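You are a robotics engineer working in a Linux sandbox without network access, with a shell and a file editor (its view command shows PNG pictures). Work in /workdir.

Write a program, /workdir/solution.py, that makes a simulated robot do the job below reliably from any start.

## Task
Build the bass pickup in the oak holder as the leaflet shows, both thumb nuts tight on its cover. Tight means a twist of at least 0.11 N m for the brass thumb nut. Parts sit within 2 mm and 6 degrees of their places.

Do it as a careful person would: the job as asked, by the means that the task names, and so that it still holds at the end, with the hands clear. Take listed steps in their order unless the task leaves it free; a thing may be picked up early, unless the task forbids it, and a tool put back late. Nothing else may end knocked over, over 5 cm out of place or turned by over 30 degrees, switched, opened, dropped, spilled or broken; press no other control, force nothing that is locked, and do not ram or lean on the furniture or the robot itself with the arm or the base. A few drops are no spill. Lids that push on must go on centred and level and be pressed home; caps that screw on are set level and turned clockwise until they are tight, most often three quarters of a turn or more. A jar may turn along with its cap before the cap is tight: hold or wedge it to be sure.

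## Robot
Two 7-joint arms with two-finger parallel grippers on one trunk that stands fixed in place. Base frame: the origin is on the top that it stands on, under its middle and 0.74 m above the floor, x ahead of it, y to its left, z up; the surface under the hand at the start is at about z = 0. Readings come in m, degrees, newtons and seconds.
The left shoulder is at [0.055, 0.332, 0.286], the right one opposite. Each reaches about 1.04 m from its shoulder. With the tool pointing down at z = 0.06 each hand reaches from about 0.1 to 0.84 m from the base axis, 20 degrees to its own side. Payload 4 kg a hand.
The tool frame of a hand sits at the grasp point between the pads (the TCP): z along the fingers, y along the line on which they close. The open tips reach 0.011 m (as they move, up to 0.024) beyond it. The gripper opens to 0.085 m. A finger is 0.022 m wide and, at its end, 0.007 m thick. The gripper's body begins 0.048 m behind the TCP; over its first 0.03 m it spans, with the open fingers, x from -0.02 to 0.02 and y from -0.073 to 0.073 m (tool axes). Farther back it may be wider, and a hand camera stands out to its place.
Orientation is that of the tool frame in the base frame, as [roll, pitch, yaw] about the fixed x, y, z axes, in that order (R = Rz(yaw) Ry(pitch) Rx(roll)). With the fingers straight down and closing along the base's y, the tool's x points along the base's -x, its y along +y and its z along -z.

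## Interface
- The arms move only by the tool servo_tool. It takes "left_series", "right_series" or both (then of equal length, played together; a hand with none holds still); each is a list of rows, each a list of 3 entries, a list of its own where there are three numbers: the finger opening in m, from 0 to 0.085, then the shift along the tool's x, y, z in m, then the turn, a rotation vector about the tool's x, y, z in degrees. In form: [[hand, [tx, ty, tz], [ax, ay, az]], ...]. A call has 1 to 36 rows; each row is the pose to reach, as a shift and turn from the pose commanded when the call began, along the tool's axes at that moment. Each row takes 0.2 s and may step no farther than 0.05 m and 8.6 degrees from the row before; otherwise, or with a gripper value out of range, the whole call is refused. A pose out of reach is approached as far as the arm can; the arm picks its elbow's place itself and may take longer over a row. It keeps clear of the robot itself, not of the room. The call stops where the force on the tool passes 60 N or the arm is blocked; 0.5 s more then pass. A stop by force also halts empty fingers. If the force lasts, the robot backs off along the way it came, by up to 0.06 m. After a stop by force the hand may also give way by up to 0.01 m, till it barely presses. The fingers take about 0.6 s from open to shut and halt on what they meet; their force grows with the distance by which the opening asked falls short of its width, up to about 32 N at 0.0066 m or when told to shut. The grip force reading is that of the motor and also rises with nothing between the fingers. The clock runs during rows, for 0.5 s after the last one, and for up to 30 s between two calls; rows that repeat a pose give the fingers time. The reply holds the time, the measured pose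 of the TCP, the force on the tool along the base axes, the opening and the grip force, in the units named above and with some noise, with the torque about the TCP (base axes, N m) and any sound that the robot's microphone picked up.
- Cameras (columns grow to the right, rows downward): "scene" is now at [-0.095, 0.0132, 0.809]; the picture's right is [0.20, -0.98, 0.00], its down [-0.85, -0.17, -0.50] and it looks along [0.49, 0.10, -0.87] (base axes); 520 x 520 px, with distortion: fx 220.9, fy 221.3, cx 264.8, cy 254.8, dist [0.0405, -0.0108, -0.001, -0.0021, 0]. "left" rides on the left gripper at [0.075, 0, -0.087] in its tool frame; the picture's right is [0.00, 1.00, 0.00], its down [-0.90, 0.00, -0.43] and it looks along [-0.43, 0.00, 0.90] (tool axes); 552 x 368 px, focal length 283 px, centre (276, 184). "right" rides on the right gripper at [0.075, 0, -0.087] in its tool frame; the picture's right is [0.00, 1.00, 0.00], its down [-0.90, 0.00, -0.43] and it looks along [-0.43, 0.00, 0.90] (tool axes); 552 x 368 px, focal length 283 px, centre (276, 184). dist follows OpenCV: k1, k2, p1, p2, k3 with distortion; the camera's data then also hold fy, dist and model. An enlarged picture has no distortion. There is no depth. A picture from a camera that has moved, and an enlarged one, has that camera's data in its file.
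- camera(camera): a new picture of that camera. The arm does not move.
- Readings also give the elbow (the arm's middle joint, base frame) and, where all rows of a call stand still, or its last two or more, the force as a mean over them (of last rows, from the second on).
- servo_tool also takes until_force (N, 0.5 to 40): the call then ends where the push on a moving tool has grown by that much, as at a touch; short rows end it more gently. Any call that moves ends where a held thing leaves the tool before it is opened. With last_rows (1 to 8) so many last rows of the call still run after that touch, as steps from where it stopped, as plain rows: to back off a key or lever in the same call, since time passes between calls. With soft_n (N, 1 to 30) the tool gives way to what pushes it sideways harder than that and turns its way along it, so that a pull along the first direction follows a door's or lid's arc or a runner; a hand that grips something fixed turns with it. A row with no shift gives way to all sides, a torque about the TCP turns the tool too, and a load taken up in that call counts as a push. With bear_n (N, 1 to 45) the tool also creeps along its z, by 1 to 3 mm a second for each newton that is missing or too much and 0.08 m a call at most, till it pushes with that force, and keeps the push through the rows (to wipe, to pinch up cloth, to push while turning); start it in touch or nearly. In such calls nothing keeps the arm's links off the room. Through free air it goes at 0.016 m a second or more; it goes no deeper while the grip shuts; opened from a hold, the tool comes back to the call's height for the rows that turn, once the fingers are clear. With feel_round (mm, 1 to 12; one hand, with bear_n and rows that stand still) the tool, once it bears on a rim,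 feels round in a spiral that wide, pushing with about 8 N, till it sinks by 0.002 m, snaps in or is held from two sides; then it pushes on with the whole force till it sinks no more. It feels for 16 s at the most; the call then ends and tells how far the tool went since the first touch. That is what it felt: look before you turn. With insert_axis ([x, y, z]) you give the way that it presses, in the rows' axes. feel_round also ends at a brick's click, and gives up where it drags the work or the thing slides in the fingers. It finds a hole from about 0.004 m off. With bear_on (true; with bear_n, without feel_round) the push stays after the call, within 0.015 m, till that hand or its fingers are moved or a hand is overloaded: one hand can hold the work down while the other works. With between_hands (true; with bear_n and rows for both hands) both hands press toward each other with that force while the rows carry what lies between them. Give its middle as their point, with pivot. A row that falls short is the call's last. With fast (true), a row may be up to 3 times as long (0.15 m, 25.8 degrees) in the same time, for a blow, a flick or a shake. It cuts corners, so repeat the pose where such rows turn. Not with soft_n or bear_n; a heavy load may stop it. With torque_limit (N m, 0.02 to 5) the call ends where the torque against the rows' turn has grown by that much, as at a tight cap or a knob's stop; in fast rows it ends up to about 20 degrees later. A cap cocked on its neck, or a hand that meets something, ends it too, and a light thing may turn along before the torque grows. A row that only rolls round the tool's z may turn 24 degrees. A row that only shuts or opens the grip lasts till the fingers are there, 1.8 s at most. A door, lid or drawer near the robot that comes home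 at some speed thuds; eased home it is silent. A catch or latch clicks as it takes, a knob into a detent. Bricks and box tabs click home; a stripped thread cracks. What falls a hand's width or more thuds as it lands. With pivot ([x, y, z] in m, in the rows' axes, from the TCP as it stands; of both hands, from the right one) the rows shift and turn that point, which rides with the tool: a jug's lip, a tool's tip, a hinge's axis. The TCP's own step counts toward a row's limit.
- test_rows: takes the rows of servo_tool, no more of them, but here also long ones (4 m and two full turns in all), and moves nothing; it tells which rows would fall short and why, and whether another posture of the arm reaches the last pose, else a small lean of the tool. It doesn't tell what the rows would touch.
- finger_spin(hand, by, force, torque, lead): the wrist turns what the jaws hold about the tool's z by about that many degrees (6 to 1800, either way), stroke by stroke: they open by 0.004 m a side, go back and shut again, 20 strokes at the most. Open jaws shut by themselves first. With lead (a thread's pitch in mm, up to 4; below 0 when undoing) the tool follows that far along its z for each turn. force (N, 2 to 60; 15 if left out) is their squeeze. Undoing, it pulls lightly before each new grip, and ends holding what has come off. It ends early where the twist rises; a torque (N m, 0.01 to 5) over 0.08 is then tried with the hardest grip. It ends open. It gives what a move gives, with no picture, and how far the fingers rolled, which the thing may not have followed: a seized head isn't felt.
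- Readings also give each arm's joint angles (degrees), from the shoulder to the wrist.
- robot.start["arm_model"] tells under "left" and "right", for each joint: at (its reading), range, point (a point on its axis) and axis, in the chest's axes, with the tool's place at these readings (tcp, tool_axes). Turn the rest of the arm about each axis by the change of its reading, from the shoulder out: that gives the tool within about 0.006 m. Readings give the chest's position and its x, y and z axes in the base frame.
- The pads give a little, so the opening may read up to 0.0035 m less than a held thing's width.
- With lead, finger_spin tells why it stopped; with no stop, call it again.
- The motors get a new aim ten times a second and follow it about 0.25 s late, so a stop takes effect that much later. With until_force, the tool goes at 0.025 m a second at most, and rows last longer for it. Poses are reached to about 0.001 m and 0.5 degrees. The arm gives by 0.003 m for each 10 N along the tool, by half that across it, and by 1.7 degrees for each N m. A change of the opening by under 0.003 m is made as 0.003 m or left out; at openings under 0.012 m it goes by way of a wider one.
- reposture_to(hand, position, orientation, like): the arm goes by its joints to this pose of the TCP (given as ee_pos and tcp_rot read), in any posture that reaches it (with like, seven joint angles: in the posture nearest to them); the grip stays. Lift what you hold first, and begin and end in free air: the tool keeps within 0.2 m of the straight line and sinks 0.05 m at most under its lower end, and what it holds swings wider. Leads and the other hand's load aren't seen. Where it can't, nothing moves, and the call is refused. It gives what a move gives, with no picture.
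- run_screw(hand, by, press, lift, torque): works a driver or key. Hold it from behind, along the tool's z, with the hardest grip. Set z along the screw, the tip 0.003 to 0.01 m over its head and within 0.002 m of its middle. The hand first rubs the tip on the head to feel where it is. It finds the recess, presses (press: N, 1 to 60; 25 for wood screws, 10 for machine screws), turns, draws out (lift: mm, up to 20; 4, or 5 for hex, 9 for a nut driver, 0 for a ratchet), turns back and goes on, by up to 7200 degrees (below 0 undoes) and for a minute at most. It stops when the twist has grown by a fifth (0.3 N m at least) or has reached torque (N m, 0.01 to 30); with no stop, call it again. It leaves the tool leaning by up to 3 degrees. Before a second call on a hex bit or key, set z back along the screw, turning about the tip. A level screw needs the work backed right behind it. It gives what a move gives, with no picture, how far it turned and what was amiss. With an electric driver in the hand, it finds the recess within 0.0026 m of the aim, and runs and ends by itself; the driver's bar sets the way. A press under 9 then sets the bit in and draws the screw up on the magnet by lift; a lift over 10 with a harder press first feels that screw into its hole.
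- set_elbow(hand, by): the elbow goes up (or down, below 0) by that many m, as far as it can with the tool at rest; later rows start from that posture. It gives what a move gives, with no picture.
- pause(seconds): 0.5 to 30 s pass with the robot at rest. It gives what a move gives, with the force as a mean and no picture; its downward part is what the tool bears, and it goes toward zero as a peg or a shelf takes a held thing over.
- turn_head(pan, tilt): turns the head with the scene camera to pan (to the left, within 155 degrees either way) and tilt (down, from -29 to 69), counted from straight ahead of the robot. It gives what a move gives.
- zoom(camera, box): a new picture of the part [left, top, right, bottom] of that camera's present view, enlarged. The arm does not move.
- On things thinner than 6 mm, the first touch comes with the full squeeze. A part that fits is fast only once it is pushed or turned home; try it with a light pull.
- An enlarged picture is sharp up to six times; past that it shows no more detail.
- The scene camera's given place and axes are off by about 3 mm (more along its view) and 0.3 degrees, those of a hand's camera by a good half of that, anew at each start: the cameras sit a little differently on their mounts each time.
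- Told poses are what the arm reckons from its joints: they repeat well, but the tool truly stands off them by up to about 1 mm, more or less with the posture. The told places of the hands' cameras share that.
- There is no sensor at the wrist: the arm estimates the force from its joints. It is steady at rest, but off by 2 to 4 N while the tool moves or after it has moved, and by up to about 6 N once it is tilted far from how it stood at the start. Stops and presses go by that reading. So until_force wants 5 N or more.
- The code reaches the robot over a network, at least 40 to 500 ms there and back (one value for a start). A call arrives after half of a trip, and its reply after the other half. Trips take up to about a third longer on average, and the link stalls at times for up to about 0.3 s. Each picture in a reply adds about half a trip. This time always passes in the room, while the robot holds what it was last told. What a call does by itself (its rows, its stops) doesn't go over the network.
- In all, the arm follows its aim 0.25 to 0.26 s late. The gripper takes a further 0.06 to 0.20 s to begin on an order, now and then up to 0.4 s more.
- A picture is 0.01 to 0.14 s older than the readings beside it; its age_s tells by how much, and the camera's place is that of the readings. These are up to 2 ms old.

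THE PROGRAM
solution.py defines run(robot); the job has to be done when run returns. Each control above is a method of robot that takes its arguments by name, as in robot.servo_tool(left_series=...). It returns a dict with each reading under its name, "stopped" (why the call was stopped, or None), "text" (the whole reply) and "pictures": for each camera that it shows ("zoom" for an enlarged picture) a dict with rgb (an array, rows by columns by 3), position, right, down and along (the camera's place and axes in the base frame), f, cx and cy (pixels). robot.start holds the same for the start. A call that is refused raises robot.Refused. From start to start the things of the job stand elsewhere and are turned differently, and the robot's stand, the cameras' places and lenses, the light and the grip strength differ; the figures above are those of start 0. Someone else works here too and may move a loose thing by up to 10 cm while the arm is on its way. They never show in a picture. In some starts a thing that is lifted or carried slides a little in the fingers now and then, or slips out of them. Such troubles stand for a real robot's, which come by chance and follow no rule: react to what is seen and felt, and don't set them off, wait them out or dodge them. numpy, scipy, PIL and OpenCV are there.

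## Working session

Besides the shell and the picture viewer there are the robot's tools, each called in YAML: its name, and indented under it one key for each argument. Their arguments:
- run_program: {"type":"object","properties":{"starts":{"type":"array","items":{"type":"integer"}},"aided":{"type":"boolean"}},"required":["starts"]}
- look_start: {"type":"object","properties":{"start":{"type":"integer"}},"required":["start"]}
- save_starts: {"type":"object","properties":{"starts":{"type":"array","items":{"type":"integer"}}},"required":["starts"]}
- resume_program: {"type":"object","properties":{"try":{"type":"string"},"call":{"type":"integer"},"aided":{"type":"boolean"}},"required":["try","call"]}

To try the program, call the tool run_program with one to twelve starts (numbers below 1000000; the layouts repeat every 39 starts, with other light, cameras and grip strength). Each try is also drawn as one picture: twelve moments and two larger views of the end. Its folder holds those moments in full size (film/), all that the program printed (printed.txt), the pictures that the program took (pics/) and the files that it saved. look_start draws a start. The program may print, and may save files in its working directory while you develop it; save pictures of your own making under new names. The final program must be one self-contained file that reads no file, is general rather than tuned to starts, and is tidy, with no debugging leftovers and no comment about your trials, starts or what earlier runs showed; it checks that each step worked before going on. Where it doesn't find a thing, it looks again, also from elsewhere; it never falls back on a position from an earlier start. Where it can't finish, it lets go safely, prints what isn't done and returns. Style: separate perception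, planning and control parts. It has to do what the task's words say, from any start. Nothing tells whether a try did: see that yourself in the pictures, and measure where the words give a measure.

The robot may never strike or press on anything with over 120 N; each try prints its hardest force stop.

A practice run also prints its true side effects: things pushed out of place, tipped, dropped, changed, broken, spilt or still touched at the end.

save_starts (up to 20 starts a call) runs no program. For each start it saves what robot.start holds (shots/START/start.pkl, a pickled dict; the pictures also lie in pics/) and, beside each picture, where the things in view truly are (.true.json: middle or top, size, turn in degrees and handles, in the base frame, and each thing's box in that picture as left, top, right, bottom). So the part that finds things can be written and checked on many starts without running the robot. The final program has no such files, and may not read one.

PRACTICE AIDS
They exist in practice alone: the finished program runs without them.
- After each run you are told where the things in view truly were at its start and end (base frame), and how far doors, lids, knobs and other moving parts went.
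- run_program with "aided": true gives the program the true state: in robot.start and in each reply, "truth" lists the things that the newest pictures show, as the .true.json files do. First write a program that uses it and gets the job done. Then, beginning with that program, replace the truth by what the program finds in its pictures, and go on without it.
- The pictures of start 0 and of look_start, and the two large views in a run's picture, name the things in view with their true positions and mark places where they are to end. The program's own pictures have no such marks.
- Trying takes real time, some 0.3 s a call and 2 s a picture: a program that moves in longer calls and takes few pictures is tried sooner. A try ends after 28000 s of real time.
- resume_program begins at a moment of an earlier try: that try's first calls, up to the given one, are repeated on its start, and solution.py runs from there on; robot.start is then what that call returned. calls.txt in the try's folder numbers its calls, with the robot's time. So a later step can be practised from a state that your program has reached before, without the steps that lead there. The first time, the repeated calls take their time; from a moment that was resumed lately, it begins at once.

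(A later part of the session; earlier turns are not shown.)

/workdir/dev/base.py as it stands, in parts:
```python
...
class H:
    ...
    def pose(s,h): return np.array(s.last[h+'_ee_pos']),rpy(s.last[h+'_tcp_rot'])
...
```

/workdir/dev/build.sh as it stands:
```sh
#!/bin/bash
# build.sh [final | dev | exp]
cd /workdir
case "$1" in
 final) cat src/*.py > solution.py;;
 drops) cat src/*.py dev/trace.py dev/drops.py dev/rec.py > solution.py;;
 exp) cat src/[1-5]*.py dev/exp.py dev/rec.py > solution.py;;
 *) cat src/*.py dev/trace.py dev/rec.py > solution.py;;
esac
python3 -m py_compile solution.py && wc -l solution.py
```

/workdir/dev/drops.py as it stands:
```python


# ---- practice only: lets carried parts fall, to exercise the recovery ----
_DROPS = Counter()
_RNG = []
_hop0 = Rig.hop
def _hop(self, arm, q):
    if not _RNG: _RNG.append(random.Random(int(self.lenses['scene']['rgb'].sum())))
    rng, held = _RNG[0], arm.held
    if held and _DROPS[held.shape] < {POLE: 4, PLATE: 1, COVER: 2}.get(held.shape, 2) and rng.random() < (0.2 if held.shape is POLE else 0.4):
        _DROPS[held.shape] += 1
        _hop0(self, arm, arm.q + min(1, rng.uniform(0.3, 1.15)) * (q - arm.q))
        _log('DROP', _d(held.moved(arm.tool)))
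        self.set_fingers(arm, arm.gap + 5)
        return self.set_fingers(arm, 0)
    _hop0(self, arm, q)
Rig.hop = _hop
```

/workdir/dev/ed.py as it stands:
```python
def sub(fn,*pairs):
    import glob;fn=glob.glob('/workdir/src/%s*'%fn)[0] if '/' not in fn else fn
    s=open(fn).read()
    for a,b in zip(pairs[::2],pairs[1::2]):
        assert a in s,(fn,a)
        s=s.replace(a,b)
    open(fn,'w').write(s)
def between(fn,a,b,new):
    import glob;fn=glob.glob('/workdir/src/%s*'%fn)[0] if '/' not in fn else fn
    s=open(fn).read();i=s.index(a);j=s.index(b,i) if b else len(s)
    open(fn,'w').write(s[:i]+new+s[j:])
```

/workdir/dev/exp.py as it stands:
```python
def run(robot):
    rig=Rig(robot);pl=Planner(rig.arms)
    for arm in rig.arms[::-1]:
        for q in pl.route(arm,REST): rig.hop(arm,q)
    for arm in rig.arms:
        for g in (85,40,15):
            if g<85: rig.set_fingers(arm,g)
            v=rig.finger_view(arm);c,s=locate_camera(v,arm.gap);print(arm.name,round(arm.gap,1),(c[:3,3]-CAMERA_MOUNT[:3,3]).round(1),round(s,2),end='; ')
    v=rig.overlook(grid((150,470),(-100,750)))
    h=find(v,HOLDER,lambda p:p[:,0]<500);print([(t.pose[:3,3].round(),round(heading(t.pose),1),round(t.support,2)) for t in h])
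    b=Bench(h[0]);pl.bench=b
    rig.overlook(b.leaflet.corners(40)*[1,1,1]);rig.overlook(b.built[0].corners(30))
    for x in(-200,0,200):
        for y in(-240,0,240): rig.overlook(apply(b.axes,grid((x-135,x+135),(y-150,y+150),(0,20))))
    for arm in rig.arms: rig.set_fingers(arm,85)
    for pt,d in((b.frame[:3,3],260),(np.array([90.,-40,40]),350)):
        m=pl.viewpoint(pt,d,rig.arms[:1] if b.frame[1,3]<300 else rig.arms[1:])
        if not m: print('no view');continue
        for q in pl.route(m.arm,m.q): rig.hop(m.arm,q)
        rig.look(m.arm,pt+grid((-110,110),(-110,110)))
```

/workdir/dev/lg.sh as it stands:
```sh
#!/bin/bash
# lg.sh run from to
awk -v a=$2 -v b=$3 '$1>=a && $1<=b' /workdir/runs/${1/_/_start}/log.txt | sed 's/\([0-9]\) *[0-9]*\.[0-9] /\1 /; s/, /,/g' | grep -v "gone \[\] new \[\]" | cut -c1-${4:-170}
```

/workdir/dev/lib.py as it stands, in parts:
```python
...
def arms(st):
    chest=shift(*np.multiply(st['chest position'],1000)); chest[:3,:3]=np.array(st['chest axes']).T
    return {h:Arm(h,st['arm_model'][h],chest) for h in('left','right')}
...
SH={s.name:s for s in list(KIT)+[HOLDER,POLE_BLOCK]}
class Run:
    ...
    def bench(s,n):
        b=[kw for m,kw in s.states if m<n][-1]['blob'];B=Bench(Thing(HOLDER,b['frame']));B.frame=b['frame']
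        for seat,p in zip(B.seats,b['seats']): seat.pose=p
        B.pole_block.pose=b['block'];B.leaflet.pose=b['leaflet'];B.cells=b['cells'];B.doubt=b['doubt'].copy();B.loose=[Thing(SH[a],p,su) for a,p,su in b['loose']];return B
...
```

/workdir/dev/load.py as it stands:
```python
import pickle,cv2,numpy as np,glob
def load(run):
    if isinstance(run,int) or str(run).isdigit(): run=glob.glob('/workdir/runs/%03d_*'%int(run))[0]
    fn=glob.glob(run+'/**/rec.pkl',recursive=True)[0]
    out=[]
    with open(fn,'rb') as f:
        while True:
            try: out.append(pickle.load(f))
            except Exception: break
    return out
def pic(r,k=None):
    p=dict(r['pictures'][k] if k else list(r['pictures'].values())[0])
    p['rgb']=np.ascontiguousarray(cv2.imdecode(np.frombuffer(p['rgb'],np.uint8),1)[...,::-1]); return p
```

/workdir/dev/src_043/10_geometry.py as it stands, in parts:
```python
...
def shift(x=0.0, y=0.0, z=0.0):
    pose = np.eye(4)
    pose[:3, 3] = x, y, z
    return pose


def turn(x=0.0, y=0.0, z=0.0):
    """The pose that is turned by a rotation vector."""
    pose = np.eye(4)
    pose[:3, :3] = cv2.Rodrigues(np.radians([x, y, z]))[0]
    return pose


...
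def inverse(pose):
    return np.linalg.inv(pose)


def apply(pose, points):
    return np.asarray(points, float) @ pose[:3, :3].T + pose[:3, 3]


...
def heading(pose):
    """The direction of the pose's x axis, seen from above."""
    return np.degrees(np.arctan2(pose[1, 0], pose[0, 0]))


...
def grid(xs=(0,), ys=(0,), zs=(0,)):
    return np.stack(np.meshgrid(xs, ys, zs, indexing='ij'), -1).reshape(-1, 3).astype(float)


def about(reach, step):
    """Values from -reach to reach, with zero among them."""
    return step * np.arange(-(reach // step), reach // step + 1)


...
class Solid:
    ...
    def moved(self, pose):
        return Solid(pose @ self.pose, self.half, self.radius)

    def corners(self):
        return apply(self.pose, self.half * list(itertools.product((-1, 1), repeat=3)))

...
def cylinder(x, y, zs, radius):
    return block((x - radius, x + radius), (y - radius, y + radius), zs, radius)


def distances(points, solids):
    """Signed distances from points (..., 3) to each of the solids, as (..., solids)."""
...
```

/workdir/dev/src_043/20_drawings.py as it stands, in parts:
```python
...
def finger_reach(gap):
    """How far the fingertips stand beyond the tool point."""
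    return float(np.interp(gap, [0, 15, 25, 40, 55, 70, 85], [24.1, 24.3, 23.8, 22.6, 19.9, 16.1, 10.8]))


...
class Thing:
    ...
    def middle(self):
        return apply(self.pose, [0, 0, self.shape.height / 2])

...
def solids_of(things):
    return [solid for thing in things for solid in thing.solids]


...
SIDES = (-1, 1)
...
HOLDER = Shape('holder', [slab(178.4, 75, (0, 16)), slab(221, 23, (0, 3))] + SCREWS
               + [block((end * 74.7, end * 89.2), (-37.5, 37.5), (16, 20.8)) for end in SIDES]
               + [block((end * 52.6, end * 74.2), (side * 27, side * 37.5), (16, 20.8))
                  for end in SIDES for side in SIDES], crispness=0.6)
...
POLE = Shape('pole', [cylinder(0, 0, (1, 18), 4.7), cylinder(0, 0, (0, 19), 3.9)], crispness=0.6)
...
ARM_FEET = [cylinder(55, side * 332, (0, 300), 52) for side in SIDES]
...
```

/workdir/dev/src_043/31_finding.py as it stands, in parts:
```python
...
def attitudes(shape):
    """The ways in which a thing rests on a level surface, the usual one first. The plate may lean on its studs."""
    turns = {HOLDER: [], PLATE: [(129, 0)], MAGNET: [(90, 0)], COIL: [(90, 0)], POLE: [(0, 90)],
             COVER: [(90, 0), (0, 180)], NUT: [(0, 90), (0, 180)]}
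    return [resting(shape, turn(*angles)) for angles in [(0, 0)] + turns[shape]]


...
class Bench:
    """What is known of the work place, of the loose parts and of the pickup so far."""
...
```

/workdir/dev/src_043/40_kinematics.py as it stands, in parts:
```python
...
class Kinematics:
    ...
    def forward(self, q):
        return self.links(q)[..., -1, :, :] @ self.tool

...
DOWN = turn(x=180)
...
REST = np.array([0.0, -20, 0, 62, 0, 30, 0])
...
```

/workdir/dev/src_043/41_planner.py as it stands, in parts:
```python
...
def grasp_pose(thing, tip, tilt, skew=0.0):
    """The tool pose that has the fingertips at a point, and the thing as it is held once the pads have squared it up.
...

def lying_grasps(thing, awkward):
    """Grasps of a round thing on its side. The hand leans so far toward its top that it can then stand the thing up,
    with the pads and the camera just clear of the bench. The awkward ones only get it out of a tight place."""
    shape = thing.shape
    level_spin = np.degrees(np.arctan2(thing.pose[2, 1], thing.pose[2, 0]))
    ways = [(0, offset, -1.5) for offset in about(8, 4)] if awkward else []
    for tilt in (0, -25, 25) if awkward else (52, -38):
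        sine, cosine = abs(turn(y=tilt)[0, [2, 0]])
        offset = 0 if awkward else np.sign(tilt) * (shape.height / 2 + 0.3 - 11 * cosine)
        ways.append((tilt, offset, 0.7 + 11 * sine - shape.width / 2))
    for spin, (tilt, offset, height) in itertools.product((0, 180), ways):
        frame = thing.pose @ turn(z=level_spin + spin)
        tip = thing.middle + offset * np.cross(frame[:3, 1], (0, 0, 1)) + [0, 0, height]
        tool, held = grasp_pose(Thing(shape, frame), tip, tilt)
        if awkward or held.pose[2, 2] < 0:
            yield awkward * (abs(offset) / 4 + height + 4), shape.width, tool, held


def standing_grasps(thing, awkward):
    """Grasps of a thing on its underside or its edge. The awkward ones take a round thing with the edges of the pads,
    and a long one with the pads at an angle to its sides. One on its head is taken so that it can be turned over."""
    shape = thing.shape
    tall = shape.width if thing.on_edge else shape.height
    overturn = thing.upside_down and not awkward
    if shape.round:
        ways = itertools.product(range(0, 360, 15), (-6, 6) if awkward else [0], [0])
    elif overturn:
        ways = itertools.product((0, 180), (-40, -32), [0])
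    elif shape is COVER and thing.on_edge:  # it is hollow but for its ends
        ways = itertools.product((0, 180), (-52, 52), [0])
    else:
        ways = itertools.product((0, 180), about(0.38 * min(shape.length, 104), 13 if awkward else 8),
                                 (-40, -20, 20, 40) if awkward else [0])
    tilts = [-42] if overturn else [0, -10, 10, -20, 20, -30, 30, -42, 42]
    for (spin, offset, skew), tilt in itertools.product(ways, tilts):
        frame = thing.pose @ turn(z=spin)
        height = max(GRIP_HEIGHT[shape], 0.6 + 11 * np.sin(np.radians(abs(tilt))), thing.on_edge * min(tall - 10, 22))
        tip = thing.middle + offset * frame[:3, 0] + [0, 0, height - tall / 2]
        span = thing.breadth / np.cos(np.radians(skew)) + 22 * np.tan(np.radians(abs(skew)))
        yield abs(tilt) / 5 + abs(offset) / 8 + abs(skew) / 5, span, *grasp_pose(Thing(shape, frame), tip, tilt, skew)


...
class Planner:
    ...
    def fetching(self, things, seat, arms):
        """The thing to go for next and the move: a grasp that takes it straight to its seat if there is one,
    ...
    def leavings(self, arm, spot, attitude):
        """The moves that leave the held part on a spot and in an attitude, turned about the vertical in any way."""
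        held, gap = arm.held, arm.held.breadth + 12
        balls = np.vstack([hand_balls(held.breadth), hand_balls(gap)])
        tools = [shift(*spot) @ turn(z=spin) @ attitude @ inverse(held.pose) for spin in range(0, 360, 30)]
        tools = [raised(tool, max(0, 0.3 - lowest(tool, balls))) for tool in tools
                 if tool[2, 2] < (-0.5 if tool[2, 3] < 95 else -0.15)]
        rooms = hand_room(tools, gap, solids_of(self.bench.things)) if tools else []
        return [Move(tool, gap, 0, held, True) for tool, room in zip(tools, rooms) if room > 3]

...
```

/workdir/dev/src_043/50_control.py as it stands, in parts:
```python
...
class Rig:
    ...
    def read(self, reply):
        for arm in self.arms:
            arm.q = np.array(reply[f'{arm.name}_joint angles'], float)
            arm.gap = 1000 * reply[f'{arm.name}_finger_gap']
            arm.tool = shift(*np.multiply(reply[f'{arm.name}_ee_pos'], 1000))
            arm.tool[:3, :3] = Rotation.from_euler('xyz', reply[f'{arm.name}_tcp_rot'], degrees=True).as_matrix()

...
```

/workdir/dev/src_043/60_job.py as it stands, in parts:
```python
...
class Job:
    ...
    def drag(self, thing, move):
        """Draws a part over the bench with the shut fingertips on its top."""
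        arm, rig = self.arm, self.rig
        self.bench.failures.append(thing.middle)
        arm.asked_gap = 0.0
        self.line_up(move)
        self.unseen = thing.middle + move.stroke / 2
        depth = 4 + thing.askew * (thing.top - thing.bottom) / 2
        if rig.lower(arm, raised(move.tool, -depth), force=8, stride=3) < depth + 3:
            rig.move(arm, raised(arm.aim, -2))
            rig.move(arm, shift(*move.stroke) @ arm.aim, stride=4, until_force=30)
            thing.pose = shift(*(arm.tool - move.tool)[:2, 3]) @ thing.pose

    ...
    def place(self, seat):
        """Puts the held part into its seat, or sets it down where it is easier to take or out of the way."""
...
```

```bash
cd /workdir && export OMP_NUM_THREADS=1 OPENBLAS_NUM_THREADS=1 && python3 - <<'EOF'
exec(open('/workdir/dev/ed.py').read())
between('41','def lying_grasps(thing, awkward):','def standing_grasps','''def lying_grasps(thing, awkward):
    """Grasps of a round thing on its side. The hand leans so far toward its top that it can then stand the thing up,
    with the pads and the camera just clear of the bench. The awkward ones only get it out of a tight place."""
    shape = thing.shape
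    level = thing.pose @ turn(z=np.degrees(np.arctan2(thing.pose[2, 1], thing.pose[2, 0])))
    ways = [(0, offset, -1.5) for offset in about(8, 4)] if awkward else []
    for tilt in (0, -25, 25) if awkward else (52, -38):
        sine, cosine = abs(turn(y=tilt)[0, [2, 0]])
        offset = 0 if awkward else np.sign(tilt) * (shape.height / 2 + 0.3 - 11 * cosine)
        ways.append((tilt, offset, 0.7 + 11 * sine - shape.width / 2))
    for frame, (tilt, offset, height) in itertools.product((level, level @ turn(z=180)), ways):
        tip = thing.middle + offset * np.cross(frame[:3, 1], (0, 0, 1)) + [0, 0, height]
        tool, held = grasp_pose(Thing(shape, frame), tip, tilt)
        if awkward or held.pose[2, 2] < 0:
            yield awkward * (abs(offset) / 4 + height + 4), shape.width, tool, held
    if awkward:
        yield from crosswise_grasps(Thing(shape, level))


def crosswise_grasps(thing):
    """Grasps of a round thing on its side from any direction; the pads take it by its ends or its corners."""
    outline, floor = thing.outline(), thing.middle - [0, 0, thing.shape.width / 2 - 0.7]
    for azimuth, (tilt, reach) in itertools.product(range(0, 360, 10), ((0, 0), (25, 6), (45, 8), (-25, -6), (-45, -8))):
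        square = shift(*floor) @ turn(z=azimuth) @ shift(reach, 0, 11 * np.sin(np.radians(abs(tilt)))) @ DOWN
        tool = square @ turn(y=tilt) @ shift(z=-finger_reach(thing.breadth))
        span = np.ptp(outline @ tool[:3, 1]).round()
        yield 8 + abs(tilt) / 15 + span / 3, span, tool, thing.moved(inverse(tool))


''')
sub('41','held, gap = arm.held, arm.held.breadth + 12','held, gap = arm.held, max(arm.held.breadth, arm.gap) + 12')
sub('60','stride=4, until_force=30','stride=3, until_force=24')
EOF
awk 'length>120' src/*.py; cat > dev/lie.py <<'EOF'
exec(open('/workdir/dev/lib.py').read())
import multiprocessing as mp
R=Run(sys.argv[1]);B=R.bench(int(sys.argv[2]));A=arms(R.calls[0][2]);P=Planner([A['right'],A['left']]);P.bench=B
for a in A.values(): a.q=REST.copy();a.tool=a.kinematics.forward(REST)
arm=A['left'];seat=[s for s in B.seats if s.pose is None][0];rest=[t for t in B.loose if t.shape is not POLE]
def one(a):
    x,y,lie=a;t=Thing(POLE,shift(x,y)@turn(z=lie)@attitudes(POLE)[1] if lie>=0 else shift(x,y));B.loose=rest+[t];t0=time.process_time()
    m=P.fetching([t],seat,[arm,A['right']])[1]
    if not m: return '%s %.0fs -'%(a,time.process_time()-t0)
    s='%s %.0fs %s yaw %.0f tilt %.0f c%.0f '%(a,time.process_time()-t0,m.arm.name,heading(m.tool),np.degrees(np.arccos(-m.tool[2,2])),m.cost)
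    if m.stroke is not None: return s+'drag'
    pad=apply(m.tool,grid((-11,11),[0],[finger_reach(10)]));low=pad[pad[:,2].argmin()]-t.middle
    return s+'skew %.0f gap %.0f low corner %s'%(np.degrees(np.arcsin(abs(m.held.pose[1,2]))),m.gap,low.round(1))
for r in mp.Pool(2).map(one,eval(sys.argv[3]),1): print(r)
EOF
python3 dev/lie.py 043_98 371 "[(125,514,54),(125,514,90),(125,514,130),(107,487,24),(105,496,45),(90,520,100),(60,480,60)]"; python3 dev/lie.py 043_97 302 "[(264.6,234.8,9)]"
```

```text
    for azimuth, (tilt, reach) in itertools.product(range(0, 360, 10), ((0, 0), (25, 6), (45, 8), (-25, -6), (-45, -8))):
(125, 514, 54) 1s left yaw 160 tilt 45 c22 skew 74 gap 36 low corner [-0.2  0.1 -4. ]
(125, 514, 90) 1s left yaw 160 tilt 45 c22 skew 70 gap 36 low corner [-0.2  0.1 -4. ]
(125, 514, 130) 0s right yaw 130 tilt 52 c5 skew 0 gap 25 low corner [ 2.4 -2.9 -4. ]
(107, 487, 24) 1s left yaw 180 tilt 45 c20 skew 24 gap 31 low corner [-0.2  0.  -4. ]
(105, 496, 45) 1s left yaw 180 tilt 45 c21 skew 45 gap 35 low corner [-0.2  0.  -4. ]
(90, 520, 100) 1s left yaw 160 tilt 45 c24 skew 60 gap 36 low corner [-0.2  0.1 -4. ]
(60, 480, 60) 0s left yaw 180 tilt 45 c23 skew 60 gap 36 low corner [-0.2  0.  -4. ]
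(264.6, 234.8, 9) 1s right yaw 75 tilt 0 c1 drag
```

```bash
cd /workdir && export OMP_NUM_THREADS=1 OPENBLAS_NUM_THREADS=1 && python3 - <<'EOF'
exec(open('/workdir/dev/ed.py').read())
between('41','def crosswise_grasps(thing):','def standing_grasps','''def crosswise_grasps(thing):
    """Grasps of a round thing on its side from any direction, with the lowest part of the pads at its middle.
    They take it by its ends or its corners."""
    outline, floor = thing.outline(), thing.middle - [0, 0, thing.shape.width / 2 - 0.7]
    for azimuth, tilt in itertools.product(range(0, 360, 10), (0, -25, 25, -45, 45)):
        tip = shift(x=8 * np.sin(np.radians(2 * tilt)), z=11 * np.sin(np.radians(abs(tilt))))
        tool = shift(*floor) @ turn(z=azimuth) @ tip @ DOWN @ turn(y=tilt) @ shift(z=-finger_reach(thing.breadth))
        span = np.ptp(outline @ tool[:3, 1]).round()
        yield 8 + abs(tilt) / 15 + span / 3, span, tool, thing.moved(inverse(tool))


''')
EOF
awk 'length>120' src/*.py; python3 dev/resume.py 043_98 371 "near pole 5" 20
```

```text
2412 solution.py
state at 370 near pole 5
```

resume_program:
  try: "043_start98"
  call: 370

```text
start 98: the program ran to its end; ended at 1031 s after 47 calls; force stops 0; side effects: none; picture: runs/044_start98/film.png
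truly, at the start (base frame, m): pickup base plate middle [0.112, -0.082, 0.019], turned -180.0 degrees; bar magnet middle [0.185, 0.225, 0.003], turned -45.0 degrees; wound coil middle [0.047, 0.442, 0.007], turned 127.0 degrees; bar magnet middle [0.384, 0.059, 0.003], turned -49.0 degrees; wound coil middle [0.443, 0.513, 0.007], turned 38.0 degrees; steel pole middle [0.273, 0.535, 0.01], turned 89.0 degrees; steel pole middle [0.391, 0.298, 0.01], turned 85.0 degrees; steel pole middle [0.332, 0.524, 0.01], turned 1.0 degrees; steel pole middle [0.269, 0.058, 0.01], turned -103.0 degrees; steel pole middle [0.34, 0.377, 0.01], turned 6.0 degrees; steel pole middle [0.427, 0.354, 0.01], turned -162.0 degrees; steel pole middle [0.342, 0.277, 0.01], turned -35.0 degrees; pickup cover middle [0.274, -0.051, 0.012], turned 112.0 degrees; brass thumb nut middle [0.359, 0.334, 0.006], turned -159.0 degrees; brass thumb nut middle [0.189, 0.292, 0.006], turned 113.0 degrees; pickup leaflet middle [0.57, 0.225, 0.133], turned -90.0 degrees
truly, at the end (base frame, m): pickup base plate middle [0.284, 0.227, 0.035], turned 90.0 degrees; wound coil middle [0.272, 0.228, 0.035], turned 90.0 degrees; wound coil middle [0.296, 0.228, 0.035], turned -90.0 degrees; steel pole middle [0.272, 0.21, 0.037], turned 55.0 degrees; steel pole middle [0.272, 0.228, 0.037], turned 146.0 degrees; steel pole middle [0.296, 0.21, 0.037], turned 56.0 degrees; steel pole middle [0.271, 0.192, 0.037], turned -33.0 degrees; steel pole middle [0.296, 0.228, 0.037], turned -77.0 degrees; steel pole middle [0.272, 0.264, 0.037], turned -40.0 degrees; steel pole middle [0.272, 0.246, 0.037], turned 99.0 degrees; steel pole middle [0.297, 0.264, 0.037], turned -13.0 degrees; steel pole middle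 [0.296, 0.246, 0.037], turned -124.0 degrees; steel pole middle [0.296, 0.192, 0.037], turned -125.0 degrees; pickup cover middle [0.274, -0.051, 0.012], turned 112.0 degrees; brass thumb nut middle [0.359, 0.334, 0.006], turned -159.0 degrees; brass thumb nut middle [0.189, 0.292, 0.006], turned 113.0 degrees
undone ['cover', 'right thumb nut', 'left thumb nut'] []
real time 63 cpu 9
```

```bash
cd /workdir && dev/lg.sh 044_98 0 200 150 | grep "fetching\|lower\|SETB\|setting\|insert" | head -24
```

```text
   0 fetching [pole@[124.5,512.1,4.6] h54 up0.00 s0.76,Move(left [133.0,509.0,25.5] tilt45 yaw160 gap36 c22.2)]
   4 fetching [pole@[124.3,514.5,4.6] h54 up0.00 s0.87,Move(left [132.8,511.4,25.5] tilt45 yaw160 gap36 c20.5)]
   6 lower -0.5 err [-0.2 -0.2] z 25.0
   8 setting_down Move(left [229.7,60.0,25.5] tilt45 yaw136 gap32 c3.6)
  11 lower 1.1 err [ 0.  -0.4] z 24.6
  14 fetching [pole@[223.1,65.9,4.6] h12 up-0.00 s1.00,Move(right [235.1,72.8,26.5] tilt-38 yaw30 gap25 c4.7)]
  19 fetching [pole@[223.1,65.9,4.6] h12 up-0.00 s1.00,Move(right [235.1,72.8,26.5] tilt-38 yaw30 gap25 c3.5)]
  21 lower 0.5 err [ 0. -0.] z 27.0
  23 setting_down Move(right [265.0,66.3,23.9] tilt52 yaw180 gap22 c6.5)
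  25 lower 2.2 err [-0.2  0.8] z 24.1
  28 fetching [pole@[243.0,66.9,9.5] h-180 up1.00 s1.00,Move(right [243.0,66.9,33.3] tilt0 yaw-165 gap25 c9.3)]
  30 fetching [pole@[242.6,67.9,9.5] h-0 up1.00 s0.96,Move(right [242.6,67.9,33.2] tilt0 yaw-165 gap25 c8.4)]
  32 lower 0.3 err [-0.6 -0. ] z 33.5
  38 lower -0.6 err [-0.6  0. ] z 79.5
  41 lower -0.1 err [0.2 0.2] z 65.9
  41 insert near pole 5 True
```

```bash
cd /workdir && export OMP_NUM_THREADS=1 OPENBLAS_NUM_THREADS=1 && cat > dev/moved.py <<'EOF'
# how often has a round part that was moved 30-100 mm from a real start place no grasp?
exec(open('/workdir/dev/lib.py').read())
import multiprocessing as mp
LAY=pickle.load(open('/workdir/dev/layouts.pkl','rb'));ST=Run('017_8').calls[0][2];LAY[18]=((284,177),LAY[18][1]);LAY[24]=((334,127),LAY[24][1])
def one(k):
    rng=np.random.default_rng(k);h,L=LAY[k%39];A=arms(ST);P=Planner([A['right'],A['left']])
    for a in A.values(): a.q=REST.copy();a.tool=a.kinematics.forward(REST)
    B=P.bench=Bench(Thing(HOLDER,shift(*h)@turn(z=90)))
    for s in B.seats[1:6]: s.pose=s.host.pose@s.place
    rest=[Thing(SH[n],shift(c[0],c[1])@turn(z=y)) for n,c,y,t in L if n in('cover',)]
    cs=[(SH[n],c) for n,c,y,t in L if n in('pole','thumb nut')]
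    while True:
        shape,c=cs[rng.integers(len(cs))];p=np.array(c)+turn(z=rng.uniform(0,360))[:3,0]*rng.uniform(30,100);lie=rng.random()<.6
        t=Thing(shape,shift(*p[:2])@turn(z=rng.uniform(0,360))@attitudes(shape)[int(lie)]);B.loose=rest
        if distances(t.outline(),solids_of(B.things)+B.fixtures+[cylinder(55,s*332,(0,300),50) for s in SIDES]+B.leaflet.solids).min()>float(sys.argv[3]) and p[0]>-30: break
    B.loose=rest+[t];m=P.fetching([t],B.seats[6] if shape is POLE else None,[A['left'],A['right']])[1]
    if m and m.stroke is None: return None
    d=lambda S:int(distances(t.outline(),S).min())
    return '%s %s at %s rel %s %s | holder %d block %d fix %d foot %d'%(shape.name[-4:],'h%d'%(heading(t.pose)%180) if lie else 'up',p[:2].round(),(p[:2]-h).round(),'drag' if m else '-',d(solids_of(B.built)),d(B.pole_block.solids),d(B.fixtures+B.leaflet.solids),d(ARM_FEET))
r=mp.Pool(2).map(one,range(int(sys.argv[1]),int(sys.argv[2])),4);print(sum(map(bool,r)),'of',len(r));print('\n'.join(filter(None,r)))
EOF
time python3 dev/moved.py 0 700 3
```

```text
13 of 700
pole h112 at [169. 413.] rel [-165.  336.] drag | holder 262 block 61 fix 16 foot 81
pole up at [535. 205.] rel [201. 228.] drag | holder 209 block 236 fix 10 foot 439
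pole h18 at [365. 624.] rel [ 31. 347.] drag | holder 229 block 80 fix 7 foot 363
pole h130 at [ 56. 421.] rel [-278.  144.] drag | holder 236 block 159 fix 208 foot 27
pole up at [566. 304.] rel [232. 227.] - | holder 234 block 268 fix 9 foot 455
pole h95 at [ 41. 394.] rel [-293.  117.] - | holder 250 block 180 fix 235 foot 1
pole h104 at [154. 399.] rel [-180.  322.] drag | holder 259 block 68 fix 29 foot 60
pole h133 at [537. 625.] rel [203. 348.] - | holder 299 block 242 fix 4 foot 506
pole h166 at [290. 474.] rel [-44. 347.] drag | holder 231 block 49 fix 8 foot 213
pole h83 at [382.  35.] rel [ 48. -42.] drag | holder 4 block 191 fix 126 foot 380
pole h162 at [546. 303.] rel [212. 226.] drag | holder 213 block 243 fix 6 foot 429
pole h109 at [286.  98.] rel [-48.  21.] drag | holder 3 block 107 fix 220 foot 266
pole h79 at [286. 551.] rel [-48. -26.] drag | holder 4 block 154 fix 221 foot 256
real	1m3.808s
user	2m4.742s
sys	0m0.701s
```

```bash
cd /workdir && dev/lg.sh 043_92 75 152 175 | grep -v "register\|remeasure\|held\|attempt\|look_at\|gone \[\] new \[\]" | head -40
```

```text
  75 !! SETBACK near magnet the left arm was stopped on its way
  75 !! SETBACK near magnet the magnet has slipped out of the fingers
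  78 inspect False [0.3,0.8,-4.3,0.1,0.7,-0.5] s0.00
  80 inspect False [-0.1,0.5,-4.7,0.0,1.1,-0.5] s0.00
  82 observe gone [] new ['magnet@[380.2,53.9,26.7] h14 up0.98 s0.75']
  82 fetching [magnet@[380.2,53.9,26.7] h14 up0.98 s0.75,Move(left [380.2,53.9,50.7] tilt0 yaw-167 gap31 c0.5)]
  84 observe gone [] new ['magnet@[395.1,59.4,15.5] h17 up0.93 s0.76']
  84 fetching [magnet@[381.4,55.4,22.6] h17 up0.99 s0.48,Move(left [411.8,64.7,43.0] tilt0 yaw-164 gap31 c7.7)]
  86 fetching [magnet@[383.9,56.4,21.5] h17 up0.99 s0.45,Move(left [414.4,65.4,42.1] tilt0 yaw-164 gap31 c6.3)]
  88 lower -0.4 err [-0.1 -0.3] z 41.7
  92 !! SETBACK near magnet the fingers did not get hold of the magnet
  94 inspect False [-0.2,0.5,-4.8,0.1,0.4,-0.3] s0.00
  96 inspect False [0.4,0.6,-4.7,0.1,2.1,-1.0] s0.00
  98 observe gone [] new ['magnet@[383.1,55.3,28.1] h14 up0.98 s0.56']
  98 fetching [magnet@[383.1,55.3,28.1] h14 up0.98 s0.56,Move(left [414.0,63.1,48.8] tilt0 yaw-167 gap31 c5.6)]
 100 fetching [magnet@[383.6,56.9,22.6] h17 up0.99 s0.43,Move(left [413.9,66.3,42.6] tilt0 yaw-163 gap31 c7.3)]
 102 lower -0.6 err [-0.1  0. ] z 42.0
 106 !! SETBACK near magnet the fingers did not get hold of the magnet
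 108 inspect False [0.7,0.1,-4.1,-0.2,-1.4,-0.8] s0.00
 110 inspect False [0.4,0.4,-5.0,-0.2,1.9,-0.9] s0.00
 112 observe gone [] new ['magnet@[378.0,53.1,34.0] h13 up0.98 s0.54']
 112 fetching [magnet@[378.0,53.1,34.0] h13 up0.98 s0.54,Move(left [385.8,54.9,58.4] tilt0 yaw-167 gap31 c1.5)]
 114 observe gone ['magnet@[378.0,53.1,34.0] h13 up0.98 s0.54'] new []
 114 !! SETBACK near magnet the magnet has gone from its place
 116 inspect False [0.1,1.0,-4.0,0.4,1.0,-0.6] s0.00
 118 inspect False [-1.3,1.2,-3.6,0.6,-0.1,0.1] s0.00
 120 observe gone [] new ['magnet@[396.2,58.5,27.0] h13 up0.99 s0.57']
 120 fetching [magnet@[396.2,58.5,27.0] h13 up0.99 s0.57,Move(left [404.0,60.3,51.0] tilt0 yaw-167 gap31 c2.4)]
 122 observe gone ['magnet@[396.2,58.5,27.0] h13 up0.99 s0.57'] new []
 122 !! SETBACK near magnet the magnet has gone from its place
 124 fetching [magnet@[393.4,59.6,16.8] h17 up0.93 s0.84,Move(left [393.4,59.6,59.9] tilt0 yaw-150 gap0 c0.1 stroke [ 33. -12.])]
 126 observe gone [] new ['magnet@[369.6,51.7,35.7] h15 up1.00 s0.57']
 126 fetching [magnet@[391.4,58.9,19.3] h17 up0.94 s0.89,Move(left [423.8,68.7,61.7] tilt0 yaw-150 gap0 c3.7 stroke [35.  0.])]
 128 fetching [magnet@[391.3,58.9,19.5] h17 up0.94 s0.82,Move(left [425.8,69.1,64.2] tilt-20 yaw-165 gap0 c6.0 stroke [35.  0.])]
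 130 fetching [magnet@[392.1,59.4,17.5] h17 up0.94 s0.96,Move(left [426.6,69.7,61.8] tilt-20 yaw-165 gap0 c5.6 stroke [35.  0.])]
 132 lower -0.3 err [0.1 0.5] z 39.6
 134 drag [magnet@[427.1,59.1,17.5] h17 up0.94 s0.96,Move(left [426.6,69.7,61.8] tilt-20 yaw-165 gap0 c5.6 stroke [35.  0.])] -> None
 138 observe gone ['magnet@[427.1,59.1,17.5] h17 up0.94 s0.96'] new ['magnet@[391.6,58.9,18.9] h17 up0.94 s0.79']
 138 fetching [magnet@[378.5,54.3,36.2] h16 up1.00 s0.62,Move(left [378.5,54.3,60.3] tilt0 yaw-164 gap31 c1.4)]
 140 observe gone ['magnet@[378.5,54.3,36.2] h16 up1.00 s0.62'] new []
```

```bash
cd /workdir && dev/lg.sh 043_92 384 490 150 | grep -v "register\|remeasure\|held\|attempt\|gone \[\] new \[\]" | sed 's/ -> view//' | head -44
```

```text
 385 !! SETBACK near pole 5 the left arm was stopped on its way
 385 !! SETBACK near pole 5 the pole has slipped out of the fingers
 388 look_at [[407.5,231.0,20.0],210]
 388 observe gone [] new ['pole@[341.4,209.7,4.6] h24 up0.00 s0.91']
 388 fetching [pole@[341.4,209.7,4.6] h24 up0.00 s0.91,Move(left [354.0,215.3,26.5] tilt-38 yaw24 gap25 c1.8)]
 390 fetching [pole@[341.1,209.5,4.6] h24 up0.00 s0.83,Move(left [353.7,215.1,26.5] tilt-38 yaw24 gap25 c1.1)]
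 392 lower 0.1 err [-0.2  0.1] z 26.6
 394 bring [near pole 5] -> None
 394 setting_down Move(left [385.6,217.5,23.9] tilt52 yaw120 gap21 c4.2)
 395 !! SETBACK near pole 5 the left arm was stopped on its way
 396 !! SETBACK near pole 5 the pole has slipped out of the fingers
 399 look_at [[331.8,234.4,20.0],210]
 399 observe gone [] new ['pole@[352.7,304.3,4.6] h60 up0.00 s0.84']
 399 fetching [pole@[352.7,304.3,4.6] h60 up0.00 s0.84,Move(left [345.8,292.4,26.5] tilt-38 yaw-120 gap25 c5.0)]
 401 fetching [pole@[352.5,304.5,4.6] h60 up0.00 s0.77,Move(left [345.6,292.6,26.5] tilt-38 yaw-120 gap25 c3.2)]
 403 lower -0.2 err [0.1 0.7] z 26.3
 405 bring [near pole 5] -> None
 405 setting_down Move(left [374.6,274.5,23.9] tilt52 yaw90 gap21 c4.7)
 419 lower 2.1 err [0.4 0.4] z 24.0
 422 fetching [pole@[374.9,296.9,9.5] h90 up1.00 s1.00,Move(left [374.9,296.9,33.2] tilt0 yaw120 gap25 c4.0)]
 424 fetching [pole@[374.0,296.5,9.5] h0 up1.00 s0.77,Move(left [374.0,296.5,33.2] tilt0 yaw120 gap25 c2.8)]
 426 lower -0.3 err [0.2 0.3] z 32.9
 430 bring [near pole 5] -> Move(left [322.0,113.5,61.5] tilt-2 yaw91 gap13 c1.2)
 432 lower -0.7 err [-0.1  0.8] z 78.8
 435 lower -0.1 err [-0.   0.3] z 66.1
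 435 insert near pole 5 True
 439 inspect False [0.0,0.1,0.6,-0.1,0.0,-0.0] s0.23
 441 inspect False [0.5,0.3,1.7,-0.3,0.4,-0.0] s1.19
 443 look_at [[322.1,112.4,28.4],210]
 445 look_at [[314.9,-103.7,8.0]]
 447 look_at [[494.8,76.5,8.0]]
 449 look_at [[194.6,356.2,8.0]]
 451 look_at [[475.0,-143.5,8.0]]
 453 look_at [[514.7,196.5,8.0]]
 455 look_at [[74.8,16.2,8.0]]
 457 look_at [[514.9,-3.5,8.0]]
 457 !! SETBACK near pole 5 no pole is to be found
 458 inspect True [-0.1,0.1,0.8,-0.0,-0.1,-0.0] s1.16
 458 fetching [cover@[426.6,-50.8,12.1] h23 up1.00 s0.88,Move(left [426.6,-50.8,29.5] tilt0 yaw23 gap68 c1.3)]
 460 fetching [cover@[426.3,-51.5,12.2] h23 up1.00 s0.81,Move(left [426.3,-51.5,29.6] tilt0 yaw23 gap68 c0.9)]
 462 lower 0.3 err [0.  0.2] z 29.9
 466 bring [cover] -> Move(left [334.6,77.4,53.0] tilt0 yaw90 gap56 c0.1)
 468 lower 0.3 err [0.5 0.7] z 90.3
 471 lower 0.1 err [0.5 0.3] z 51.6
```

```bash
cd /workdir; ls; ls src dev | head -80; cat dev/build.sh; wc -l src/*.py; awk 'length>120' src/*.py | head
```

```text
__pycache__
dev
pics
runs
shots
solution.py
src
start0
dev:
base.py
build.sh
calls.py
drops.py
ed.py
evalfind.py
exp.py
foot.py
foot2.py
gleamfeat.py
gleamset.py
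gleamshow.py
hops.py
insp.py
insp2.py
kin.py
layouts.pkl
layouts.py
lg.sh
lib.py
lie.py
load.py
lost.py
lying.py
lyset.pkl
lyset.py
lyshow.py
map.py
meas.py
moved.py
near.py
polebad.py
poleev.py
polefeat.py
poleset.py
reachmap.py
rec.py
refine.py
refine0.py
regev.py
regsum.py
resume.py
seemiss.py
seen.py
sheet.py
show.py
slips.py
spins.py
src_021
src_024
src_034
src_043
stats.py
stops.py
survey0.py
t1.py
t2.py
t_survey.py
trace.py
why.py
x1.py
x2.py

src:
10_geometry.py
20_drawings.py
30_perception.py
31_finding.py
40_kinematics.py
41_planner.py
50_control.py
60_job.py
#!/bin/bash
# build.sh [final | dev | exp]
cd /workdir
case "$1" in
 final) cat src/*.py > solution.py;;
 drops) cat src/*.py dev/trace.py dev/drops.py dev/rec.py > solution.py;;
 exp) cat src/[1-5]*.py dev/exp.py dev/rec.py > solution.py;;
 *) cat src/*.py dev/trace.py dev/rec.py > solution.py;;
esac
python3 -m py_compile solution.py && wc -l solution.py
   189 src/10_geometry.py
   216 src/20_drawings.py
   230 src/30_perception.py
   413 src/31_finding.py
   274 src/40_kinematics.py
   458 src/41_planner.py
   123 src/50_control.py
   404 src/60_job.py
  2307 total
```

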